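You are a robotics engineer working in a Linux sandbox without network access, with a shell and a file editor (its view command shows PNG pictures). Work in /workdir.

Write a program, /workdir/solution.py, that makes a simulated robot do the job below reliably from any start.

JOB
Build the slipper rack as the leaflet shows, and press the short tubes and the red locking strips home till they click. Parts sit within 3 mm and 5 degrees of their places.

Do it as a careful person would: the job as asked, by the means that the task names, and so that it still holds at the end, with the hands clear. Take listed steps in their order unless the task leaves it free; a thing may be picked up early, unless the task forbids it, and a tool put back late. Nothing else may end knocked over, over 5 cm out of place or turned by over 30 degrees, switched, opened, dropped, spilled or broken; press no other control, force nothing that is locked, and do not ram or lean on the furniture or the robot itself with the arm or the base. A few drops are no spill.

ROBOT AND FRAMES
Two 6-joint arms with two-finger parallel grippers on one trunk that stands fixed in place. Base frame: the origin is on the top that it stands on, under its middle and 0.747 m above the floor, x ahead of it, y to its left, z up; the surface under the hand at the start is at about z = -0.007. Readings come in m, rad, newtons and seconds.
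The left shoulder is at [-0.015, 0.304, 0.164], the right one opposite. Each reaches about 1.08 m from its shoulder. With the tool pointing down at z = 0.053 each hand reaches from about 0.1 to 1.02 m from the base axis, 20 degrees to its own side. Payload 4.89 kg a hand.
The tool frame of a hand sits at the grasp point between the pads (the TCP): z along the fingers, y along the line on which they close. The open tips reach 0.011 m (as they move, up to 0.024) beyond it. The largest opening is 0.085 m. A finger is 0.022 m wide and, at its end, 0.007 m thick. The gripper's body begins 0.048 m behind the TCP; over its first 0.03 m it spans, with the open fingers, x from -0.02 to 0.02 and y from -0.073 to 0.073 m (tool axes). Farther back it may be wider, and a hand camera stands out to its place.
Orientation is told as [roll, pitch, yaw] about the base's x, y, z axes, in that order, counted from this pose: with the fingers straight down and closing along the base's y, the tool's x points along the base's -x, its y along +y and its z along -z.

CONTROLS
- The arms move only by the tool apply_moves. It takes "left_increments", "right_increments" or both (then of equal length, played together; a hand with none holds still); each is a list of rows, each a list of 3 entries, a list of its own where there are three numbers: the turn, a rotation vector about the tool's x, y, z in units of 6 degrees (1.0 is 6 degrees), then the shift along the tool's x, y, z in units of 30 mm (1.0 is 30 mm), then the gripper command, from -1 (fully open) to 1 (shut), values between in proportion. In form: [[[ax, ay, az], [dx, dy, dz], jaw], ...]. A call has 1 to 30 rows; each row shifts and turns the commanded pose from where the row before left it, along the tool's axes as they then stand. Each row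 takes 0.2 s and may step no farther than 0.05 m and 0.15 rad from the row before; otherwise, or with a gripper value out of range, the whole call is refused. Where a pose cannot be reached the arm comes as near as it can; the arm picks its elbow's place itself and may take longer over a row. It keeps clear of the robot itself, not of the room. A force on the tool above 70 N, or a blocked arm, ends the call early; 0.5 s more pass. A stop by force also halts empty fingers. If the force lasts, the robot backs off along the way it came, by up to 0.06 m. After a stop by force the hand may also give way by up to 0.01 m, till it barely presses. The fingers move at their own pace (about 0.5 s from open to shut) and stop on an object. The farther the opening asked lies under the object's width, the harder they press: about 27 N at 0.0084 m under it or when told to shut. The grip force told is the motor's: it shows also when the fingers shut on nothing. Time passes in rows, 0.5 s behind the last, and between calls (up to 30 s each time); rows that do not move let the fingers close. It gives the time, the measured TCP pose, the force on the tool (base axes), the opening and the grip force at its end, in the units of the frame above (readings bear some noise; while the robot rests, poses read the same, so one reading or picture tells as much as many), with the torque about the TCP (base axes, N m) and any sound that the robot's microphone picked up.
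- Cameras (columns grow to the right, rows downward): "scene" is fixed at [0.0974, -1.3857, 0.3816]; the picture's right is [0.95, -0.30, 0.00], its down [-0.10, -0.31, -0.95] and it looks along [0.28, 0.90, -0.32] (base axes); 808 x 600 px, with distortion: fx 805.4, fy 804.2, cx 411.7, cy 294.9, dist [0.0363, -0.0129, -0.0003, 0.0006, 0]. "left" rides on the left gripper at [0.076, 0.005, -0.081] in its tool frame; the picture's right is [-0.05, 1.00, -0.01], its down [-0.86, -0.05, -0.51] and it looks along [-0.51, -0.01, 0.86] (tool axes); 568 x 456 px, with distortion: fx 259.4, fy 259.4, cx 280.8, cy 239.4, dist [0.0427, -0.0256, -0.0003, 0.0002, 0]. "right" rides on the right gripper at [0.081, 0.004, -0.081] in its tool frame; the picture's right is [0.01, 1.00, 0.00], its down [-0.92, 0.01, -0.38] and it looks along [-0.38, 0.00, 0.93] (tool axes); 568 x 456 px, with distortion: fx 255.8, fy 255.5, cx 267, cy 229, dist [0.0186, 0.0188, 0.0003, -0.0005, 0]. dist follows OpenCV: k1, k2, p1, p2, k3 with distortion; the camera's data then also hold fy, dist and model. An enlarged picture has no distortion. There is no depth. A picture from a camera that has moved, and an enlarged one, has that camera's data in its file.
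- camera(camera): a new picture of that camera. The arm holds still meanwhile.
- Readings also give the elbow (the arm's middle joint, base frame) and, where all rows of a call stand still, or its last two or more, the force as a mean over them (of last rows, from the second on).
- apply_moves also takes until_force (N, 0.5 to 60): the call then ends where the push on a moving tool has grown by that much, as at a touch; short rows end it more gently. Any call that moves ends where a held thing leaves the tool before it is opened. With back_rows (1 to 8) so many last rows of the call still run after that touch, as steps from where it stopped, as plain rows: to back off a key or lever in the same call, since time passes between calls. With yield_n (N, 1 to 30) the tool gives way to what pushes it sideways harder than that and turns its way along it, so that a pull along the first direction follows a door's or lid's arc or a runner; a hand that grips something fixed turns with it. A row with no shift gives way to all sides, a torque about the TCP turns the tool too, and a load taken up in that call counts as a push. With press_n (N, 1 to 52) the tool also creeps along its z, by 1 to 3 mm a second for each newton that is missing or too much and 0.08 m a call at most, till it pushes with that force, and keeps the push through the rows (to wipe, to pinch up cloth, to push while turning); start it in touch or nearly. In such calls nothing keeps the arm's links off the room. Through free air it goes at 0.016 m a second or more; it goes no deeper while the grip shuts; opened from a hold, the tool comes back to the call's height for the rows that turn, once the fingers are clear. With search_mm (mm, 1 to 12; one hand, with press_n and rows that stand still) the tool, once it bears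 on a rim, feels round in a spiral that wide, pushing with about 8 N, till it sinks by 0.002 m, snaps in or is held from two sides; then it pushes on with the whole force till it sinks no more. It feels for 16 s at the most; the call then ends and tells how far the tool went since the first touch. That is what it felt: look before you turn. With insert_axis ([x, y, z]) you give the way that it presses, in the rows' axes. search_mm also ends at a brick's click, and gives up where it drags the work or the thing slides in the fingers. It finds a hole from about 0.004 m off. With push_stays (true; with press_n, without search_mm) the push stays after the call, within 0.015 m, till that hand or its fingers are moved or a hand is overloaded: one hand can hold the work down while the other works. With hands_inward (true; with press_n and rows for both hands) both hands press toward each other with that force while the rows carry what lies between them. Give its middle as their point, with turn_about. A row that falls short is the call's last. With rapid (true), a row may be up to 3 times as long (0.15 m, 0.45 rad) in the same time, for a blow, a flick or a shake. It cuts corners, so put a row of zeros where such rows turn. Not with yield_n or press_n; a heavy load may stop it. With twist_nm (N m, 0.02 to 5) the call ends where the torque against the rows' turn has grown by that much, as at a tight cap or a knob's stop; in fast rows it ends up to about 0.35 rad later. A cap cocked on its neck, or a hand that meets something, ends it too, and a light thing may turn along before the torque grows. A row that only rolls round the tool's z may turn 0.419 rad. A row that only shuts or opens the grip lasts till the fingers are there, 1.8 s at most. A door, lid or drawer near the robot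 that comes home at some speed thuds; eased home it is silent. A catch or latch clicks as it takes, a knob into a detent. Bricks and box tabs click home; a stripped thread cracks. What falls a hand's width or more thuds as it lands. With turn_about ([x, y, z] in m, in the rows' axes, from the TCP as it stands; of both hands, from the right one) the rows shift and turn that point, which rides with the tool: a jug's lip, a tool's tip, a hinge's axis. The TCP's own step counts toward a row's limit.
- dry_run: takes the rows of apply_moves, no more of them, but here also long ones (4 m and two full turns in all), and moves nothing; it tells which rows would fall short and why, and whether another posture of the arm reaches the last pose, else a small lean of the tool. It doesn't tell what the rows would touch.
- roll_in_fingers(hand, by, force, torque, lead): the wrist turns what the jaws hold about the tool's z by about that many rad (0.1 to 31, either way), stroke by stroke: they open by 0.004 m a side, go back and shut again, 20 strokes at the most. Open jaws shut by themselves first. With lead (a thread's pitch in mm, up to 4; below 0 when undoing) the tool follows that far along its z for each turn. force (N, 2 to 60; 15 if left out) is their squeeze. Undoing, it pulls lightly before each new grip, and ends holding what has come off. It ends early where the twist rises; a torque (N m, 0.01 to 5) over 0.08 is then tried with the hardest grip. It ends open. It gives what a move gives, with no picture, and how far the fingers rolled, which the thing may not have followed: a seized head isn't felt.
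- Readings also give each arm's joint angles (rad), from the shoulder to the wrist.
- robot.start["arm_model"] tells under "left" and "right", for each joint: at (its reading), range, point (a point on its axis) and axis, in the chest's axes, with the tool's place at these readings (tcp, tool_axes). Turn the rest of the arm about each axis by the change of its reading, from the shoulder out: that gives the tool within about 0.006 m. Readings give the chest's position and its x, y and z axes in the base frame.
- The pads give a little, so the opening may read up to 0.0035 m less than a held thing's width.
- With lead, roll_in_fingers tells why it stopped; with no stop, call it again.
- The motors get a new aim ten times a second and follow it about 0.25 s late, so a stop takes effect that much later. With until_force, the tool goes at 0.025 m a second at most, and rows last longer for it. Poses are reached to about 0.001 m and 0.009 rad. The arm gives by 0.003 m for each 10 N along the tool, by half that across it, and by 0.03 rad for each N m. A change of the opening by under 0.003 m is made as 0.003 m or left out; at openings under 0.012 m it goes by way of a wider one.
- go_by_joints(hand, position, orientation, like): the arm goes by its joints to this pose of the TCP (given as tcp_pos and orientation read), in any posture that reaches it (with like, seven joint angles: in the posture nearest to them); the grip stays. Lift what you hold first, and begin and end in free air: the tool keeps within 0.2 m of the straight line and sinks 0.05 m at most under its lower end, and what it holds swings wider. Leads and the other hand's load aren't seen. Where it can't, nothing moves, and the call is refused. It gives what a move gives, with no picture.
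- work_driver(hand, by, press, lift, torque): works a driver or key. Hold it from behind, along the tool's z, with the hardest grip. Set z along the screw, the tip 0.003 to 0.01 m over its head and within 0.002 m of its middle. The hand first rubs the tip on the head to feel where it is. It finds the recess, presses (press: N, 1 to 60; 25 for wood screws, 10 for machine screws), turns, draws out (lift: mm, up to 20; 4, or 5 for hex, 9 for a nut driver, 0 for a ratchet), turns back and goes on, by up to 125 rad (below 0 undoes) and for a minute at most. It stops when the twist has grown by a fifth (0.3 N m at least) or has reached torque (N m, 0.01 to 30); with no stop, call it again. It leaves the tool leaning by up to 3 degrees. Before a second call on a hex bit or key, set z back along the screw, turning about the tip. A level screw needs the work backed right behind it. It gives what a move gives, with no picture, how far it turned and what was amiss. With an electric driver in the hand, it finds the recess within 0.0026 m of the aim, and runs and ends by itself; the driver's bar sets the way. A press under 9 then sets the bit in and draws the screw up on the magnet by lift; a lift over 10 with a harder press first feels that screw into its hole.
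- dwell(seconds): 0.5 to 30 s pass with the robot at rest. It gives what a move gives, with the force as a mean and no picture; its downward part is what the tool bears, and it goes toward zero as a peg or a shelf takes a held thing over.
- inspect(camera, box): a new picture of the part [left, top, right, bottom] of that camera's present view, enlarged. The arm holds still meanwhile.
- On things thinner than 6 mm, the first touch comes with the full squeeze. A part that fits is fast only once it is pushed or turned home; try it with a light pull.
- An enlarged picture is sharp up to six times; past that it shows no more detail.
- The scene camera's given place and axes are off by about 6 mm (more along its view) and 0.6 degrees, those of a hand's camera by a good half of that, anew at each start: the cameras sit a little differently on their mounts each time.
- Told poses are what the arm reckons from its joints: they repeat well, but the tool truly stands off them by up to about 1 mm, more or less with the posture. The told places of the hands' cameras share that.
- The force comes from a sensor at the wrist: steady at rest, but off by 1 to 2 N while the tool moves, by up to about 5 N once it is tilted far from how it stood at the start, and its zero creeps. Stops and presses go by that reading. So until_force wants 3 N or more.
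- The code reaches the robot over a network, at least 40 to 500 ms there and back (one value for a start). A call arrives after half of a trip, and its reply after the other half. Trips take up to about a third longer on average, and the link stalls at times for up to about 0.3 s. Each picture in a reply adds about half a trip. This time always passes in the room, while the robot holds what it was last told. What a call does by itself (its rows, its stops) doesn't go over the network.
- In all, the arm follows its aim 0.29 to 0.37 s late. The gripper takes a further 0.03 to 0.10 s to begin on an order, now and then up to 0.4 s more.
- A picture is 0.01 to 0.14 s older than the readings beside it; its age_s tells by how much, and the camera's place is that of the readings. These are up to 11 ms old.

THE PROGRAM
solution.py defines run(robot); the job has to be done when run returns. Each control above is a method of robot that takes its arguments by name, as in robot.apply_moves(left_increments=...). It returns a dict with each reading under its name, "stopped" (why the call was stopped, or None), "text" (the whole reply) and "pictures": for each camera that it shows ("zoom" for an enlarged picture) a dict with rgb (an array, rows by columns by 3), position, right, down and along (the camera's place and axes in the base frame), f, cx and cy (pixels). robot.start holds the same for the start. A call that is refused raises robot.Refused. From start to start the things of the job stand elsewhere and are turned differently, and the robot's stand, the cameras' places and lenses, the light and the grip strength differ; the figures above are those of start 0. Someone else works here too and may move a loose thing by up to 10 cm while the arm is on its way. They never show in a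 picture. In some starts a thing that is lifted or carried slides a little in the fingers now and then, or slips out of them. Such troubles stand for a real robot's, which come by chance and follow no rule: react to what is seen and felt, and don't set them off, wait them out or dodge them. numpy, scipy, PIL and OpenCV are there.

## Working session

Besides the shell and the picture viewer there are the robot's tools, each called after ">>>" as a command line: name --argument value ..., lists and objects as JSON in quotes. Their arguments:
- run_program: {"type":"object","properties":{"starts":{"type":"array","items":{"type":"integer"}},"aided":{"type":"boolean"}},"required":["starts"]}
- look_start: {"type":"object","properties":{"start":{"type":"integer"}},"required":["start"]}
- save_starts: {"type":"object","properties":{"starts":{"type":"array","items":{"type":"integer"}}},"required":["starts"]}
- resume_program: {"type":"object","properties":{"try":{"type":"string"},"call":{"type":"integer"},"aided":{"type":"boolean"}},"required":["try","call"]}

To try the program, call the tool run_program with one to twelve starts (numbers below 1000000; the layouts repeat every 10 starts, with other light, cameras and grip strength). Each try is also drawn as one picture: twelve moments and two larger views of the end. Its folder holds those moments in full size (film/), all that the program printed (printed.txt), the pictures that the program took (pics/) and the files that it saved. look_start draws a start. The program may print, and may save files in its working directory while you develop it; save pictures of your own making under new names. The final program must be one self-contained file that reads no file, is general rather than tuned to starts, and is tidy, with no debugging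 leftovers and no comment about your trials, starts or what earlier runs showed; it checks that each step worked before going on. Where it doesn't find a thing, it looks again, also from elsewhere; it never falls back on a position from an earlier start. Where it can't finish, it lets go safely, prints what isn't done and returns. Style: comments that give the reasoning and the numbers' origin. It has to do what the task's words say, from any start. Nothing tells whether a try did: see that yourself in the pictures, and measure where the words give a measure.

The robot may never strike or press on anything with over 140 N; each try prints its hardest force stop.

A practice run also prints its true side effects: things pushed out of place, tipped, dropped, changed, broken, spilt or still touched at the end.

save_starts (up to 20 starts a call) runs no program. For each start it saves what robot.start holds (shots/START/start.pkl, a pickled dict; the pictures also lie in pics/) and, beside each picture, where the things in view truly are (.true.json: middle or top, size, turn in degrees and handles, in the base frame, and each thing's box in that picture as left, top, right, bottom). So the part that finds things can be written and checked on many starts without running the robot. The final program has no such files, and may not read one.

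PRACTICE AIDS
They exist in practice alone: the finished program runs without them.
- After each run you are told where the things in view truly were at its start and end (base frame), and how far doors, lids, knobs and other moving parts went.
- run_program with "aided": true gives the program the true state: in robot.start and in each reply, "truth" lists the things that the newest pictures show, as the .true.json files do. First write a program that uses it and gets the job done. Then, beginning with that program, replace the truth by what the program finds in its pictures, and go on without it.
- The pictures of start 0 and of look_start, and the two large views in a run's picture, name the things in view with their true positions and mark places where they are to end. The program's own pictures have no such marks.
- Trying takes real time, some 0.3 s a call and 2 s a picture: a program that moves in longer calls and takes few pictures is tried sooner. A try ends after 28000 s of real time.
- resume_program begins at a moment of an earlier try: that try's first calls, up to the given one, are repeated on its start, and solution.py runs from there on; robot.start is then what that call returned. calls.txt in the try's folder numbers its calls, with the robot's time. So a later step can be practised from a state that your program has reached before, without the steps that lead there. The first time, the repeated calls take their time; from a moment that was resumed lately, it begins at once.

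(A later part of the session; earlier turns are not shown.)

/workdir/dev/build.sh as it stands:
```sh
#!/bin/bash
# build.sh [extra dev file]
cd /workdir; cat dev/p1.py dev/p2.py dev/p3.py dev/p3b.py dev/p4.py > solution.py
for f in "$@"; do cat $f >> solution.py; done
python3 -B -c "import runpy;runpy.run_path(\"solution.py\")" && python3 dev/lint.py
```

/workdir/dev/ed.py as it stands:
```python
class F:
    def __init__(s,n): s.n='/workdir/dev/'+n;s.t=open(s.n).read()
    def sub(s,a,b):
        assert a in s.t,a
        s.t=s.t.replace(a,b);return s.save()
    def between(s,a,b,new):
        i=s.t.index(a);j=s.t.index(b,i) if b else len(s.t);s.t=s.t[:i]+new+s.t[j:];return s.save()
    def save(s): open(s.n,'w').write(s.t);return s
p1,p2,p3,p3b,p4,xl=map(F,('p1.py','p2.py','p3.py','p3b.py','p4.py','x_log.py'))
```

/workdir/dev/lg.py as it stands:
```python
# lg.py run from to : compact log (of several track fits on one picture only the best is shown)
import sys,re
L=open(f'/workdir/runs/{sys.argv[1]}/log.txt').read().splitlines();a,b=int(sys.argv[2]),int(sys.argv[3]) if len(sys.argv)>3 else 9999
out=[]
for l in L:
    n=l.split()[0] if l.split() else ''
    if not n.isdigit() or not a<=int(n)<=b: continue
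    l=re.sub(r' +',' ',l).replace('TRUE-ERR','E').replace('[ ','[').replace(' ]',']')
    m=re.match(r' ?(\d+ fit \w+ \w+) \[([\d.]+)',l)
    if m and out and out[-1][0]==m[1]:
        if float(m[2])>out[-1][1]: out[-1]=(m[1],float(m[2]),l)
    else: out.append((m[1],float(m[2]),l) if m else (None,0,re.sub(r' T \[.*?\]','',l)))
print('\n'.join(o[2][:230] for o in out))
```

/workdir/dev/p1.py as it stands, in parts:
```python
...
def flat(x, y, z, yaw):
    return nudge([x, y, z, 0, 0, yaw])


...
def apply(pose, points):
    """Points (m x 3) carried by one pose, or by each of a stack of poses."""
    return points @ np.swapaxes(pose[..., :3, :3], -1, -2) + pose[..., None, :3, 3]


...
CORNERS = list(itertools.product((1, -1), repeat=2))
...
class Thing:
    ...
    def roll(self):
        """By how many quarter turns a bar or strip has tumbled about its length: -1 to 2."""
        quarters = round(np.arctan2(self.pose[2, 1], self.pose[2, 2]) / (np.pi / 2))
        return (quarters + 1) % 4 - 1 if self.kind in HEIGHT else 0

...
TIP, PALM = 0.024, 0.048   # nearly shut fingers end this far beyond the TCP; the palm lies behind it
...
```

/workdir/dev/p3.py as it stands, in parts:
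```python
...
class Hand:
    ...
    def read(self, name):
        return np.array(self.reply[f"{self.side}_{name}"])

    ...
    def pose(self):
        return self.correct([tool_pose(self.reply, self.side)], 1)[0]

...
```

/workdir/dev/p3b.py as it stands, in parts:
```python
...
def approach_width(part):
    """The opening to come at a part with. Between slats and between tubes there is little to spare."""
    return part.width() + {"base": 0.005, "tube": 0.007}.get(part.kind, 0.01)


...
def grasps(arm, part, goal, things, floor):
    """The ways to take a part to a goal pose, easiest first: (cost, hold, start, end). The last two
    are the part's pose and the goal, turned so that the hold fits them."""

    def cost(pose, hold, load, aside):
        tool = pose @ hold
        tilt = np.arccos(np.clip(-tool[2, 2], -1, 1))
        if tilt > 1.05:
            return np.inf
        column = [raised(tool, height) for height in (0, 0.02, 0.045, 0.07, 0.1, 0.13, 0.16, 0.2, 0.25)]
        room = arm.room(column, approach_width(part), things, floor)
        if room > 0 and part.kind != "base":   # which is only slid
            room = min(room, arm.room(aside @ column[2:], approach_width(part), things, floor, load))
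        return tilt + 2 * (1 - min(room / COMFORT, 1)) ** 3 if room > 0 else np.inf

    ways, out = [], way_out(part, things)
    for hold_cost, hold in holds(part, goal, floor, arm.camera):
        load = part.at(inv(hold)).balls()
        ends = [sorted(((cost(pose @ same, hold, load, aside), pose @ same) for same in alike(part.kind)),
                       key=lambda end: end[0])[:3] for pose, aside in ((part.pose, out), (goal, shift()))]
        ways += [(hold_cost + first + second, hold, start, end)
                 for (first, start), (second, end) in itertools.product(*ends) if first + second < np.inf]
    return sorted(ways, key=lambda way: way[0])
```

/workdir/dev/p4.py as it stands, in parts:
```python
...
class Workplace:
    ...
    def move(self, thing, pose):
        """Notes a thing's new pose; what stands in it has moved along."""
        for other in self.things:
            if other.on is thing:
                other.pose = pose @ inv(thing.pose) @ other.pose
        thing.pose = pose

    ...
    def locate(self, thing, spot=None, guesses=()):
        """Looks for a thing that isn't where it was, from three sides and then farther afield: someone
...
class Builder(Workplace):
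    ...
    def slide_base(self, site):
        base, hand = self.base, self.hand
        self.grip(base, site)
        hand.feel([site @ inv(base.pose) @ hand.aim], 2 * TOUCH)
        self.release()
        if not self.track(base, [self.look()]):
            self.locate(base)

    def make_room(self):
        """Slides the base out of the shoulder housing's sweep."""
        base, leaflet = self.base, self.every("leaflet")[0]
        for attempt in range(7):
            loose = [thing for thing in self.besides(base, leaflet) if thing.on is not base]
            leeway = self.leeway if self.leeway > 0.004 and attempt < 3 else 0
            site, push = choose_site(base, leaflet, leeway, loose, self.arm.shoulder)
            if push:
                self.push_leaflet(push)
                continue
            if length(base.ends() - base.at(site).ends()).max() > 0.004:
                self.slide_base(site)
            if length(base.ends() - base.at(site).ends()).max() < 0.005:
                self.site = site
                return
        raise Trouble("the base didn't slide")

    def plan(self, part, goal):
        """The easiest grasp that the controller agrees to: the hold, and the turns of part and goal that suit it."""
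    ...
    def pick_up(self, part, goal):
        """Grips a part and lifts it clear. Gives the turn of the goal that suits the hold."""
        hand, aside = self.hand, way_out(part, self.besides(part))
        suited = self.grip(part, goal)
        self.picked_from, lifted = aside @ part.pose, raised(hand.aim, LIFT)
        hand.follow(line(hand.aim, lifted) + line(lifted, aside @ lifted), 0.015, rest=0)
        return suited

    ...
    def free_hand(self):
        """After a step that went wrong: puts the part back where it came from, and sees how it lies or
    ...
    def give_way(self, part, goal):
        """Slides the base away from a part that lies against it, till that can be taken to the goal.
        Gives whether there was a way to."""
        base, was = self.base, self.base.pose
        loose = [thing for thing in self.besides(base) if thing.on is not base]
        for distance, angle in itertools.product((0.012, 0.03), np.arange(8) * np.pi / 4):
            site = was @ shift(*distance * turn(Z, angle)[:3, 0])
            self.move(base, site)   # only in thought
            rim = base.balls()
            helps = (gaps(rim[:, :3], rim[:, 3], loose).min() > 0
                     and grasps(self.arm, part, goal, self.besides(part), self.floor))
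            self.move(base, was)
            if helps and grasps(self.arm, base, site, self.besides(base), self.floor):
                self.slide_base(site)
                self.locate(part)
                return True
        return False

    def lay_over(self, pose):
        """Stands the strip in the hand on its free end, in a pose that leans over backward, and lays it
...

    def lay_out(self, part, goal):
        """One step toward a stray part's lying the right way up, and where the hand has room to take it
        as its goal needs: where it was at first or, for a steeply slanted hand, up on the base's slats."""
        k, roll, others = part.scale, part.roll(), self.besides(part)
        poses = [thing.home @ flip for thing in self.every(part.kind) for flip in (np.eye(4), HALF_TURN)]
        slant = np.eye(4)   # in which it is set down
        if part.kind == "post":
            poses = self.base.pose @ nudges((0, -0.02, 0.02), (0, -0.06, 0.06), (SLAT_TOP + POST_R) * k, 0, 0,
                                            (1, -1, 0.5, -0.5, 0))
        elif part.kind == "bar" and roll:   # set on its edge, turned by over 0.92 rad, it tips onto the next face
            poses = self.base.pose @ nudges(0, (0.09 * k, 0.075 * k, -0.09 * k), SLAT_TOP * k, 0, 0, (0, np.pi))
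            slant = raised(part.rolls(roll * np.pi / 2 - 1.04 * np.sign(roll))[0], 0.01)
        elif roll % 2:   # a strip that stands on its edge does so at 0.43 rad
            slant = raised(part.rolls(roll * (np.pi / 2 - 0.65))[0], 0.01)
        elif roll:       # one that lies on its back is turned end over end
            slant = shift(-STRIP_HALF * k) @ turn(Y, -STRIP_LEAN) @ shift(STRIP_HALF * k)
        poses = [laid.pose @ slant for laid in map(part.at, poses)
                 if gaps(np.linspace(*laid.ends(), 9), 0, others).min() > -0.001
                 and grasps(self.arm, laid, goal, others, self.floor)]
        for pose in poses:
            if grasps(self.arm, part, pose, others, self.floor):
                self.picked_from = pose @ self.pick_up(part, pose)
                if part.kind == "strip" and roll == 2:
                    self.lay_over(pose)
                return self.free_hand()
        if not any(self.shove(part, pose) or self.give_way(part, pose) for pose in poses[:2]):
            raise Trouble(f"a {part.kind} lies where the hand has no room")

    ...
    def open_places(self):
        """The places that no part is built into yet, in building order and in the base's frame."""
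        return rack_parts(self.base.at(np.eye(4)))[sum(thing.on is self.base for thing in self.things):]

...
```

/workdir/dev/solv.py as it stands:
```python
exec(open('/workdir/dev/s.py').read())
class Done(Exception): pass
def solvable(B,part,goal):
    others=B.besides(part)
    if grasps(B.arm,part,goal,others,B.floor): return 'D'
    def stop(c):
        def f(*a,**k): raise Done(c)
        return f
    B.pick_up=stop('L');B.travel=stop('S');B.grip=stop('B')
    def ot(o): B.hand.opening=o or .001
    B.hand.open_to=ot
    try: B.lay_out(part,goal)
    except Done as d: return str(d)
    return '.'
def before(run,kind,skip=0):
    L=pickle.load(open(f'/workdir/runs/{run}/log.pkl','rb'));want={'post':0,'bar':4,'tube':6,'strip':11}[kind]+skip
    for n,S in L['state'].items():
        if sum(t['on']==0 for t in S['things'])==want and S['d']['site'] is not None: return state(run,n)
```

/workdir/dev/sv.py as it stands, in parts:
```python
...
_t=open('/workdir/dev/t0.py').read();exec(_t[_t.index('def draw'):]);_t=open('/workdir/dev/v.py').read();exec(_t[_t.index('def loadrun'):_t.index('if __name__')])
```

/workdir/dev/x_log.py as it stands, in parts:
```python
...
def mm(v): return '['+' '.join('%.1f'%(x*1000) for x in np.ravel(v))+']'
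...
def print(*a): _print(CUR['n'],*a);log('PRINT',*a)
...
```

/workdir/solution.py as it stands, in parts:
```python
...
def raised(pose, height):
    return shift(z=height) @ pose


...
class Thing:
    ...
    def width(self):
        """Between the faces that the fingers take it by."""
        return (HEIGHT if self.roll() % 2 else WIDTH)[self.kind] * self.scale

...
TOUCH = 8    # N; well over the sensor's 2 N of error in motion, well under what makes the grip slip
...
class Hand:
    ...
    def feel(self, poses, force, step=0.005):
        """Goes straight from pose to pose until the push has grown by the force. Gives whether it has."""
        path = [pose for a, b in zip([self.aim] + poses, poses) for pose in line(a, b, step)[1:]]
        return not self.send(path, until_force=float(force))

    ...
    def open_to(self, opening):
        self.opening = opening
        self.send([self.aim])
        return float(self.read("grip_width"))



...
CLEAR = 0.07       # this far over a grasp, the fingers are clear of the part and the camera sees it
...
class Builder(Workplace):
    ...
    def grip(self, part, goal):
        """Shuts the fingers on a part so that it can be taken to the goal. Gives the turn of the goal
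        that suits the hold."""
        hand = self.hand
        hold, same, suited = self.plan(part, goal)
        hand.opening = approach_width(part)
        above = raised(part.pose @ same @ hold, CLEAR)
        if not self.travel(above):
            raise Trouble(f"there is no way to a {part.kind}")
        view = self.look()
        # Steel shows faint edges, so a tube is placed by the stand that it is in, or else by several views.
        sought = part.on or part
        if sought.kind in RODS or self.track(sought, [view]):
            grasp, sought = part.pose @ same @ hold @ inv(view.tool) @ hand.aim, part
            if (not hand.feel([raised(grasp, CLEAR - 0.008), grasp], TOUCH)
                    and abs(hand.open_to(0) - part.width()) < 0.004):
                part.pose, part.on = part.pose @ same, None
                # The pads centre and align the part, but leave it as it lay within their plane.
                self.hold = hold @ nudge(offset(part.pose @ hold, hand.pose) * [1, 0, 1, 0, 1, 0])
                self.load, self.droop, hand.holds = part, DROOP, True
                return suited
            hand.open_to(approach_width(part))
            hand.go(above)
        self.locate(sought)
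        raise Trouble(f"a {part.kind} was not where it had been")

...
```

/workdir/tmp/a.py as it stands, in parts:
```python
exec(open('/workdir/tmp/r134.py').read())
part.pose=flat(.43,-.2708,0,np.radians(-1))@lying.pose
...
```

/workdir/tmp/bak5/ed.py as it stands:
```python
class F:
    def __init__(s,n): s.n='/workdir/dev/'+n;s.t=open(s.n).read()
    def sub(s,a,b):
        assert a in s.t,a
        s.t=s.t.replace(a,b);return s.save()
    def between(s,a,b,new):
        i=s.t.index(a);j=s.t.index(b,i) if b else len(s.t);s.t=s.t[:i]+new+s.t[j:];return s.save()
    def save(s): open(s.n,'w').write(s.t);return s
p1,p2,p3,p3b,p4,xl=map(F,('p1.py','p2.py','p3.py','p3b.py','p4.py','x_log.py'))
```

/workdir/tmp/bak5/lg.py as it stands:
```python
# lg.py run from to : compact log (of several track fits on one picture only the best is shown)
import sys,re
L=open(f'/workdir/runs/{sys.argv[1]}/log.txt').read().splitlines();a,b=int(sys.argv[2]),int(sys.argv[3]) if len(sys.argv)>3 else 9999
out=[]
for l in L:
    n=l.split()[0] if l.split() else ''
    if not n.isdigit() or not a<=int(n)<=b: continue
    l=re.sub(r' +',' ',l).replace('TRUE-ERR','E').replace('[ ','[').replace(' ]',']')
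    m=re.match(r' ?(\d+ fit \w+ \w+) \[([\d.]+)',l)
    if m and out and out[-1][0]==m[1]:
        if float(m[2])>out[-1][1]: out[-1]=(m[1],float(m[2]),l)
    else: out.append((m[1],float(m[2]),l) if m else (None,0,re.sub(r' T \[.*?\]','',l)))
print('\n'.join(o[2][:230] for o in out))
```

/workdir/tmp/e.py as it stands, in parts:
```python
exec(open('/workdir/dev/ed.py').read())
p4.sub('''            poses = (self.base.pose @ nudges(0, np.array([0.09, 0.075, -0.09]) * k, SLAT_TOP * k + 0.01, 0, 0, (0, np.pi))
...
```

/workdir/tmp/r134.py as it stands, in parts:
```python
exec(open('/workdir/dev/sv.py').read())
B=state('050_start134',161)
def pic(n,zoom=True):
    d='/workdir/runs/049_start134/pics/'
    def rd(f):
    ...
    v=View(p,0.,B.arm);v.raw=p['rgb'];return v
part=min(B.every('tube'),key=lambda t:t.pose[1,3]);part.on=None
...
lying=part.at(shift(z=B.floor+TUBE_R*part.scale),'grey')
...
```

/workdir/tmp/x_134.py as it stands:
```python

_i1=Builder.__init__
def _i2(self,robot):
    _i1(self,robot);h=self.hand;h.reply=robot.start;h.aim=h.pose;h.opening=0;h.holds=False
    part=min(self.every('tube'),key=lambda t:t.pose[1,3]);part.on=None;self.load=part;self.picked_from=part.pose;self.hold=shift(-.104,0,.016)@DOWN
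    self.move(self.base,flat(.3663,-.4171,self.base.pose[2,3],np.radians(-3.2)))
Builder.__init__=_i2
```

```bash
cd /workdir; cp tmp/solution_049.py solution.py; python3 dev/lg.py 051_start134 161 292 | cut -c1-190 | head -80
```

```text
174 fit track rest [1. 1. 1.] [0.0 -0.4 0.0 -0.0 -0.0 3.3] 
174 truly [('[430.0 -270.0 -3.0]', 14)]
186 find tube True 1.26 [429.7 -270.8 -3.3] | 1.05 [429.4 -419.6 148.2] | 0.76 [436.0 -411.0 36.4] | 0.66 [325.1 -278.9 22.7]
186 close 178 1.50 [0.92 0.92 0.93] [429.1 -269.8 -2.1] E [-0.9 0.2 0.9] dz 14
186 locate tube None [48.8 -55.0 -11.6 0.0 -0.0 19.1] E [-0.9 0.2 -0.3] dz 14
186 > build_in tube [65.7 0.0 157.6]
186 > lay_out tube [431.9 -420.8 148.9]
186 > shove tube [381.7 -213.5 8.3]
187 FAILED shove tube [381.7 -213.5 8.3]
189 hold [69.6 0.0 45.4] stance [[-0.37, 0.35, 0.11, 0.0, 1.57, 1.26], [-0.4, 0.34, 0.11, 0.0, 1.57, 1.23]]
192 fit track base [0.98] [-0.5 -0.1 0.6 1.6 1.7 1.3] E [0.8 -0.2 0.8] 
193 mv [435.0 -421.3 35.2] F [-0.4 0.4 1.] w [22.8] 
195 mv [426.2 -428.5 35.2] F [0.9 0.9 0.7] w [17.3] 
198 fit track base [0.97] [-0.6 -0.6 0.3 1.2 1.9 -0.1] E [0.4 -0.6 0.5] 
210 fit track rest [1. 1. 1.] [-0.1 -0.0 0.0 -0.0 -0.0 0.2] 
210 truly [('[430.0 -270.0 -3.0]', 14)]
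222 find tube True 1.28 [429.4 -270.6 -4.4] | 0.87 [393.9 -418.1 35.9] | 0.77 [425.6 -429.6 30.7] | 0.58 [320.6 -271.2 -2.9]
222 close 214 1.63 [0.91 0.96 0.97] [430.4 -270.3 -4.2] E [0.4 -0.3 -1.2] dz 14
222 locate tube None [1.3 -0.5 0.0 0.0 0.0 -1.2] E [0.4 -0.3 -0.3] dz 14
224 hold [-51.7 0.0 21.1] stance [[0.19, 0.49, 0.08, -0.21, 1.83, -2.89], [-0.15, 0.35, 0.25, 0.01, 1.72, 1.48]]
229 mv [482.4 -263.6 19.6] F [-0.4 0.4 1.3] w [18.7] row 15 : F by as muc
244 fit track rest [1. 1. 1.] [-0.1 -0.2 -0.0 -0.0 -0.0 -0.3] 
244 truly [('[430.0 -270.0 -3.0]', 14)]
256 find tube True 1.30 [429.7 -270.8 -4.6] | 0.89 [393.9 -415.7 35.5] | 0.88 [361.2 -402.1 34.9] | 0.81 [430.5 -279.3 2.9]
256 close 248 1.61 [0.88 0.95 0.96] [430.6 -270.2 -4.0] E [0.6 -0.2 -1.0] dz 14
256 locate tube None [0.2 0.2 0.0 0.0 0.0 -0.9] E [0.6 -0.2 -0.3] dz 14
256 PRINT Trying again: a tube was not where it had been.
256 > build_in tube [65.7 0.0 157.6]
258 hold [-51.7 0.0 21.1] stance [[0.19, 0.49, 0.08, -0.21, 1.83, -2.89], [-0.15, 0.35, 0.25, 0.01, 1.72, 1.48]]
263 mv [481.7 -263.7 19.6] F [-0.3 0.1 1.3] w [18.7] row 15 : F by as muc
278 fit track rest [1. 1. 1.] [0.2 0.2 -0.0 -0.0 -0.0 0.5] 
278 truly [('[430.0 -270.0 -3.0]', 14)]
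290 find tube True 1.26 [429.9 -270.8 -4.6] | 1.15 [419.4 -270.4 -1.2] | 0.91 [360.6 -416.5 35.2] | 0.88 [393.9 -418.4 35.2]
290 close 282 1.64 [0.93 0.96 0.96] [430.2 -270.2 -4.0] E [0.2 -0.2 -1.0] dz 14
290 locate tube None [-0.4 -0.0 0.0 0.0 0.0 1.5] E [0.2 -0.2 -0.3] dz 14
290 PRINT Trying again: a tube was not where it had been.
290 > build_in tube [65.7 0.0 157.6]
290 > lay_out tube [422.3 -428.7 148.6]
290 > shove tube [381.7 -213.5 8.3]
291 FAILED shove tube [381.7 -213.5 8.3]
```

```bash
cd /workdir; python3 - <<'E'
exec(open('dev/ed.py').read())
p4.sub('''                self.slide_base(site)
                self.locate(part)
                return True
''','''                self.slide_base(site)
                self.locate(part)
                if part.kind == "tube":   # once it is built in, it bars the way to the slats
                    self.put_down(part, goal)
                    self.slide_base(was)
                return True
''')
p4.sub("itertools.product((0.012, 0.03), np.arange(8) * np.pi / 4):\n            site","itertools.product((0.015, 0.03, 0.045), np.arange(8) * np.pi / 4):\n            site")
p4.sub('''                self.picked_from = pose @ self.pick_up(part, pose)
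                if part.kind == "strip" and roll == 2:
                    self.lay_over(pose)
                return self.free_hand()
''','''                return self.put_down(part, pose)
''')
p4.sub('''    def lay_out(self, part, goal):''','''    def put_down(self, part, pose):
        """Takes a stray part to a pose, lets it go there, and sees how it has come to lie."""
        self.picked_from = pose @ self.pick_up(part, pose)
        if part.kind == "strip" and part.roll() == 2:
            self.lay_over(pose)
        self.free_hand()

    def lay_out(self, part, goal):''')
p3b.sub('''the hold fits them."""

    def cost(''','''the hold fits them."""
    tips = np.array([(a * 0.011, b * (approach_width(part) / 2 + 0.007), TIP) for a, b in CORNERS])   # outer corners

    def cost(''')
p3b.sub("        if tilt > 1.05:\n","        if tilt > 1.05 or apply(tool, tips)[:, 2].min() < floor - 0.001:\n")
E
cat > tmp/b.py <<'E'
exec(open('/workdir/tmp/r134.py').read());_t=open('dev/solv.py').read();exec(_t[_t.index('class Done'):])
part.pose=flat(.43,-.2708,0,np.radians(-1))@lying.pose
B.hand.opening=.001
def sb(site): print(mm((site-B.base.pose)[:3,3]));B.move(B.base,site);raise Done('B')
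B.slide_base=sb
t=time.time();print(solvable(B,part,B.base.pose@B.open_places()[0].pose),time.time()-t);print(solvable(B,part,B.base.pose@B.open_places()[0].pose),time.time()-t)
E
python3 tmp/b.py; python3 dev/resume.py 050_start134 161 tmp/x_134.py
```

```text
[-22.3 -20.1 0.0]
B 33.5280487537384
L 47.75600075721741
NO ATTR {'TOP', 'CELL', 'append'}
lines 1760 long []
```

>>> resume_program --try "049_start134" --call 172 --aided true

```text
start 134: the program ran to its end; ended at 1061 s after 392 calls; force stops 0; side effects: none; picture: runs/052_start134/film.png
truly, at the start (base frame, m): slipper rack base middle [0.293, -0.43, 0.01], turned -85.0 degrees; side bar middle [0.244, -0.705, 0.011], turned -88.0 degrees; side bar middle [0.247, -0.75, 0.011], turned -90.0 degrees; long tube middle [0.386, -0.051, 0.008], turned 178.0 degrees; long tube middle [0.385, -0.092, 0.008], turned 178.0 degrees; long tube middle [0.384, -0.134, 0.008], turned 178.0 degrees; long tube middle [0.383, -0.173, 0.008], turned 178.0 degrees; long tube middle [0.382, -0.213, 0.008], turned 178.0 degrees; short tube middle [0.219, -0.649, 0.064], turned 130.0 degrees; short tube middle [0.264, -0.646, 0.064], turned 6.0 degrees; short tube middle [0.308, -0.644, 0.064], turned -36.0 degrees; short tube middle [0.352, -0.642, 0.064], turned -161.0 degrees; locking strip middle [0.287, -0.812, -0.003], turned -92.0 degrees; locking strip middle [0.285, -0.946, -0.003], turned -114.0 degrees; kitchen roll middle [0.565, 0.12, 0.106], turned 177.0 degrees; shine brush middle [0.33, 0.039, 0.014], turned 21.0 degrees
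truly, at the end (base frame, m): slipper rack base middle [0.353, -0.433, 0.01], turned -93.0 degrees; side bar middle [0.36, -0.299, 0.142], turned -93.0 degrees; side bar middle [0.346, -0.566, 0.142], turned 87.0 degrees; long tube middle [0.288, -0.429, 0.149], turned 87.0 degrees; long tube middle [0.32, -0.431, 0.149], turned -93.0 degrees; long tube middle [0.353, -0.433, 0.149], turned 87.0 degrees; long tube middle [0.386, -0.434, 0.149], turned 87.0 degrees; long tube middle [0.419, -0.436, 0.149], turned 87.0 degrees; short tube middle [0.452, -0.304, 0.073], turned -33.0 degrees; short tube middle [0.438, -0.571, 0.073], turned -112.0 degrees; short tube middle [0.269, -0.294, 0.073], turned 161.0 degrees; short tube middle [0.255, -0.561, 0.073], turned 35.0 degrees; locking strip middle [0.346, -0.566, 0.162], turned 87.0 degrees; locking strip middle [0.36, -0.299, 0.162], turned 87.0 degrees; kitchen roll middle [0.565, 0.12, 0.106], turned 177.0 degrees; tube rest middle [0.384, -0.135, 0.0], turned -91.0 degrees
truly, parts that move: brown mailer left lid wing turns from 90 (shut) to 0 (open) degrees: 0 at the start, 0 to 0 on the way, 0 at the end
254 Trying again: a tube was not where it had been.
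375 Trying again: a part slipped out of the fingers.
553 The rack is built.
553 calls 553 real 876s
```

```bash
cd /workdir; python3 dev/lg.py 052_start134 186 460 | grep -v -E "fit track|truly| over |locate" | cut -c1-175 | head -90
```

```text
186 find tube True 1.27 [429.6 -270.8 -3.3] | 1.05 [429.4 -419.3 148.1] | 0.76 [436.0 -410.7 36.3] | 0.73 [383.2 -281.0 30.0]
186 close 178 1.48 [0.86 0.9 0.9] [428.9 -269.7 -1.7] E [-1.1 0.3 1.3] dz 14
186 > build_in tube [65.7 0.0 157.6]
186 > lay_out tube [431.9 -420.8 148.9]
186 > shove tube [381.7 -213.5 8.3]
187 FAILED shove tube [381.7 -213.5 8.3]
189 hold [69.6 0.0 45.4] stance [[-0.37, 0.35, 0.11, 0.0, 1.57, 1.26], [-0.45, 0.33, 0.11, 0.0, 1.57, 1.18]]
193 mv [434.9 -421.4 36.6] F [-0.7 -0.2 0.9] w [22.8] 
195 mv [412.7 -441.1 36.7] F [0.3 1.2 0.6] w [17.3] 
222 find tube True 1.37 [429.8 -270.4 -5.2] | 1.05 [430.5 -268.2 -6.3] | 0.80 [377.5 -418.5 20.9] | 0.79 [578.3 -272.7 3.9]
222 close 214 1.41 [0.76 0.73 0.66] [430.9 -270.4 -3.4] E [0.9 -0.4 -0.4] dz 14
224 hold [51.0 0.0 19.7] stance [[0.13, 0.44, 0.09, -0.02, 1.72, 0.14], [0.27, 0.43, 0.1, -0.04, 1.71, 0.3]]
228 mv [482.5 -268.7 17.0] F [-0.8 -0.1 0.8] w [18.7] row 15 : F by as muc
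254 find tube True 1.33 [430.5 -270.2 -5.3] | 0.86 [348.3 -423.4 35.8] | 0.81 [581.1 -272.9 2.0] | 0.56 [374.6 -294.0 52.6]
254 close 246 1.42 [0.77 0.72 0.72] [430.7 -270.3 -3.6] E [0.7 -0.3 -0.6] dz 14
254 PRINT Trying again: a tube was not where it had been.
254 > make_room 
254 > push_leaflet 
258 mv [472.3 -517.7 52.9] F [-0.6 0.2 0.9] w [85.2] row 7 : F by as much
259 > push_leaflet 
263 mv [472.3 -516.4 54.9] F [-0.1 -0.4 1.2] w [85.2] row 6 : F by as much
264 > push_leaflet 
268 mv [472.2 -516.6 53.5] F [-0.8 0.2 0.9] w [85.2] row 7 : F by as much
271 hold [69.6 0.0 45.4] stance [[-0.45, 0.33, 0.11, -0.0, 1.57, -1.97], [-0.42, 0.34, 0.11, -0.0, 1.57, -1.94]]
275 mv [413.1 -440.8 36.7] F [-0.3 -0.4 0.5] w [22.3] 
277 mv [422.6 -436.1 36.7] F [-2.2 -1.1 0.9] w [17.3] 
280 > build_in tube [65.7 0.0 157.6]
280 > lay_out tube [419.4 -435.8 148.7]
280 > shove tube [381.7 -213.5 8.3]
281 FAILED shove tube [381.7 -213.5 8.3]
283 hold [69.6 0.0 45.4] stance [[-0.42, 0.34, 0.11, -0.0, 1.57, 1.2], [-0.44, 0.32, 0.11, -0.0, 1.57, 1.18]]
288 mv [422.6 -436.6 36.7] F [0. -0.3 0.7] w [22.8] 
290 mv [408.4 -435.9 36.3] F [2.4 -0.3 3.1] w [17.3] 
317 find tube True 1.31 [430.0 -270.4 -5.2] | 0.89 [344.1 -420.7 36.7] | 0.71 [333.6 -284.2 51.9] | 0.50 [415.9 -338.3 26.4]
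317 close 309 1.52 [0.78 0.7 0.82] [430.2 -270.8 -3.8] E [0.2 -0.8 -0.8] dz 14
319 hold [51.0 0.0 19.7] stance [[0.12, 0.44, 0.09, -0.02, 1.72, 0.13], [0.27, 0.43, 0.1, -0.04, 1.71, 0.3]]
323 mv [481.2 -268.7 17.1] F [-0.9 -0.2 3.3] w [18.7] 
329 mv [433.2 -212.5 28.2] F [-0.9 0.9 3.3] w [11.5] row 10 : F by as muc
355 find tube True 1.43 [381.0 -214.3 8.3] | 1.21 [380.8 -212.7 5.5] | 0.78 [380.6 -225.6 7.2] | 0.75 [457.6 -214.4 7.9]
355 close 347 1.49 [0.74 0.78 0.92] [381.4 -213.8 7.2] E [-0.6 0.2 -0.8] dz 13
357 hold [69.6 0.0 45.4] stance [[-0.44, 0.32, 0.11, -0.0, 1.57, -1.97], [-0.42, 0.34, 0.11, -0.0, 1.57, -1.94]]
362 mv [409.2 -436.2 35.9] F [0. 0.3 1.1] w [22.3] 
364 mv [423.7 -436.7 35.8] F [-0.6 -0.5 0.6] w [17.3] 
369 hold [-51.7 0.0 16.0] stance [[0.27, 0.42, 0.1, -0.04, 1.72, -2.84], [-0.56, 0.34, 0.24, -0.0, 1.57, -2.08]]
373 mv [433.0 -212.6 23.3] F [-0.2 1.1 0.3] w [18.7] 
375 mv [433.0 -212.7 57.2] F [-0.3 0.8 -0.2] w [0.0] row 5 : the held thing left the tool; the commanded pose is now the measured one
375 PRINT Trying again: a part slipped out of the fingers.
400 find tube True 1.46 [380.9 -215.4 8.0] | 1.29 [381.1 -214.0 4.8] | 1.05 [421.4 -435.4 142.2] | 0.70 [329.0 -295.5 24.7]
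400 close 392 1.45 [0.84 0.73 0.78] [381.7 -215.2 8.2] E [-0.3 -0.2 -0.8] dz 15
400 > build_in tube [65.7 0.0 157.6]
402 hold [-51.7 0.0 16.0] stance [[0.27, 0.42, 0.1, -0.04, 1.72, -2.85], [-0.56, 0.34, 0.24, -0.0, 1.57, -2.08]]
407 mv [433.3 -214.4 24.6] F [-0.1 0.5 0.5] w [18.7] 
409 > set_in [65.7 -0.0 157.6]
414 gauge tube True [0.95] [0.5 -0.4 0.0 0.0 -0.0 1.2] E [0.3 0.9 -0.2] dz 17
415 mv [416.9 -487.3 165.1] F [-0.3 0.7 1.6] w [11.2] row 17 : F by as muc
419 seat tube True [1.] [-0.0 0.1 0.0 0.0 0.1 -0.3] E [0.0 0.5 -0.6] dz 16
419 > build_in tube [32.9 0.0 157.6]
421 hold [-51.7 0.0 16.0] stance [[0.37, 0.34, 0.1, 0.0, 1.57, 0.39], [-0.3, 0.3, 0.24, 0.0, 1.57, 1.32]]
425 mv [332.3 -173.6 23.0] F [-0.1 0.8 0.8] w [18.0] 
427 > set_in [32.9 0.0 157.6]
432 gauge tube True [0.95] [0.0 -0.4 0.0 -0.0 0.0 1.9] E [-0.3 0.2 -0.3] dz 15
433 mv [390.2 -384.3 163.6] F [-0.5 0.1 1.6] w [11.2] row 18 : F by as muc
437 seat tube True [1.] [-0.0 0.5 0.0 0.0 0.1 -2.0] E [1.0 -0.8 -0.4] dz 14
437 > build_in tube [0.0 0.0 157.6]
439 hold [-51.7 0.0 16.0] stance [[0.47, 0.37, 0.1, 0.0, 1.57, 0.5], [-0.34, 0.27, 0.24, -0.0, 1.57, 1.28]]
443 mv [332.8 -133.0 23.4] F [0.4 0.8 0.7] w [18.0] 
445 > set_in [0.0 0.0 157.6]
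450 gauge tube True [1.] [-0.3 -0.4 0.0 -0.0 0.1 1.2] E [0.4 -0.2 0.4] dz 15
451 mv [357.8 -382.0 164.2] F [-0.3 0.6 1.] w [11.2] row 18 : F by as muc
455 seat tube True [1.] [0.0 0.4 0.0 0.0 0.1 -1.2] E [0.3 0.1 -0.2] dz 14
455 > build_in tube [-32.9 0.0 157.6]
457 hold [-51.7 0.0 16.0] stance [[0.55, 0.4, 0.1, 0.0, 1.57, 0.58], [-0.76, 0.23, 0.24, -0.0, 1.57, -2.28]]
```

```bash
cd /workdir; python3 - <<'E'
exec(open('dev/ed.py').read())
p4.sub('''            if (not hand.feel([raised(grasp, CLEAR - 0.008), grasp], TOUCH)
                    and abs(hand.open_to(0) - part.width()) < 0.004):
''','''            # A touch within the last 2 mm is only a finger tip on the bench.
            held_up = hand.feel([raised(grasp, CLEAR - 0.008), grasp], TOUCH) and (hand.pose - grasp)[2, 3] > 0.002
            if not held_up and abs(hand.open_to(0) - part.width()) < 0.004:
''')
E
dev/build.sh; cp solution.py tmp/solution_053.py; diff tmp/solution_049.py solution.py
```

```text
NO ATTR {'append', 'CELL', 'TOP'}
lines 1759 long []
998c998
<         places, tilts = [(-4 * along, along) for along in np.arange(0.01 - half, 0.005, 0.02)], spread(0.6, 0.3)
---
>         places, tilts = [(4 * abs(along), along) for along in (half - 0.01) * spread(1, 0.2)], spread(0.6, 0.3)
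1032a1033
>     tips = np.array([(a * 0.011, b * (approach_width(part) / 2 + 0.007), TIP) for a, b in CORNERS])   # outer corners
1037c1038
<         if tilt > 1.05:
---
>         if tilt > 1.05 or apply(tool, tips)[:, 2].min() < floor - 0.001:
1194c1195
<     def views_round(self, spot, points, height):
---
>     def views_round(self, spot, points, height, others=()):
1196c1197,1198
<         has to be told by parallax. They are taken between the shoulder, which would hide it, and the wall."""
---
>         has to be told by parallax. They are taken between the shoulder, which would hide it, and the
>         wall, from the sides from which the other things hide the least."""
1198c1200,1207
<         return [self.enlarged(view, points) for outward, slant in ((0, 0), (0.12, 0.3), (0.12, -0.15))
---
>         boxes = [box for other in others for box in other.boxes()]
> 
>         def hidden_thirds(side):
>             eye = np.array([x + side[0], y + height * np.tan(side[1]), self.floor + height])
>             return int(3 * blocked(eye, points, boxes).mean())
> 
>         sides = sorted(((0, 0), (0.12, 0.3), (0.12, -0.15), (0, 0.25), (0.06, 0.45), (0, -0.3)), key=hidden_thirds)
>         return [self.enlarged(view, points) for outward, slant in sides[:3]
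1214c1223
<         middle = np.linspace(*seen.ends(), 9)
---
>         middle = np.linspace(*trial.ends(), 9)
1242c1251
<             close = self.views_round(trial.pose[:2, 3], trial.ends(), 0.38)
---
>             close = self.views_round(trial.pose[:2, 3], np.linspace(*trial.ends(), 10), 0.38, others)
1389a1399,1406
>     def slide_base(self, site):
>         base, hand = self.base, self.hand
>         self.grip(base, site)
>         hand.feel([site @ inv(base.pose) @ hand.aim], 2 * TOUCH)
>         self.release()
>         if not self.track(base, [self.look()]):
>             self.locate(base)
> 
1392c1409
<         base, hand, leaflet = self.base, self.hand, self.every("leaflet")[0]
---
>         base, leaflet = self.base, self.every("leaflet")[0]
1401,1405c1418
<                 self.grip(base, site)
<                 hand.feel([site @ inv(base.pose) @ hand.aim], 2 * TOUCH)
<                 self.release()
<                 if not self.track(base, [self.look()]):
<                     self.locate(base)
---
>                 self.slide_base(site)
1438,1439c1451,1453
<             if (not hand.feel([raised(grasp, CLEAR - 0.008), grasp], TOUCH)
<                     and abs(hand.open_to(0) - part.width()) < 0.004):
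---
>             # A touch within the last 2 mm is only a finger tip on the bench.
>             held_up = hand.feel([raised(grasp, CLEAR - 0.008), grasp], TOUCH) and (hand.pose - grasp)[2, 3] > 0.002
>             if not held_up and abs(hand.open_to(0) - part.width()) < 0.004:
1513a1528,1548
>     def give_way(self, part, goal):
>         """Slides the base away from a part that lies against it, till that can be taken to the goal.
>         Gives whether there was a way to."""
>         base, was = self.base, self.base.pose
>         loose = [thing for thing in self.besides(base) if thing.on is not base]
>         for distance, angle in itertools.product((0.015, 0.03, 0.045), np.arange(8) * np.pi / 4):
>             site = was @ shift(*distance * turn(Z, angle)[:3, 0])
>             self.move(base, site)   # only in thought
>             rim = base.balls()
>             helps = (gaps(rim[:, :3], rim[:, 3], loose).min() > 0
>                      and grasps(self.arm, part, goal, self.besides(part), self.floor))
>             self.move(base, was)
>             if helps and grasps(self.arm, base, site, self.besides(base), self.floor):
>                 self.slide_base(site)
>                 self.locate(part)
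>                 if part.kind == "tube":   # once it is built in, it bars the way to the slats
>                     self.put_down(part, goal)
>                     self.slide_base(was)
>                 return True
>         return False
> 
1526a1562,1568
>     def put_down(self, part, pose):
>         """Takes a stray part to a pose, lets it go there, and sees how it has come to lie."""
>         self.picked_from = pose @ self.pick_up(part, pose)
>         if part.kind == "strip" and part.roll() == 2:
>             self.lay_over(pose)
>         self.free_hand()
> 
1542a1585,1587
>         poses = [laid.pose @ slant for laid in map(part.at, poses)
>                  if gaps(np.linspace(*laid.ends(), 9), 0, others).min() > -0.001
>                  and grasps(self.arm, laid, goal, others, self.floor)]
1544,1547d1588
<             laid, pose = part.at(pose), pose @ slant
<             if (gaps(np.linspace(*laid.ends(), 9), 0, others).min() < -0.001
<                     or not grasps(self.arm, laid, goal, others, self.floor)):
<                 continue
1549,1554c1590,1592
<                 self.picked_from = pose @ self.pick_up(part, pose)
<                 if part.kind == "strip" and roll == 2:
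<                     self.lay_over(pose)
<                 return self.free_hand()
<             if self.shove(part, pose):
<                 return
---
>                 return self.put_down(part, pose)
>         if not any(self.shove(part, pose) or self.give_way(part, pose) for pose in poses[:2]):
>             raise Trouble(f"a {part.kind} lies where the hand has no room")
```

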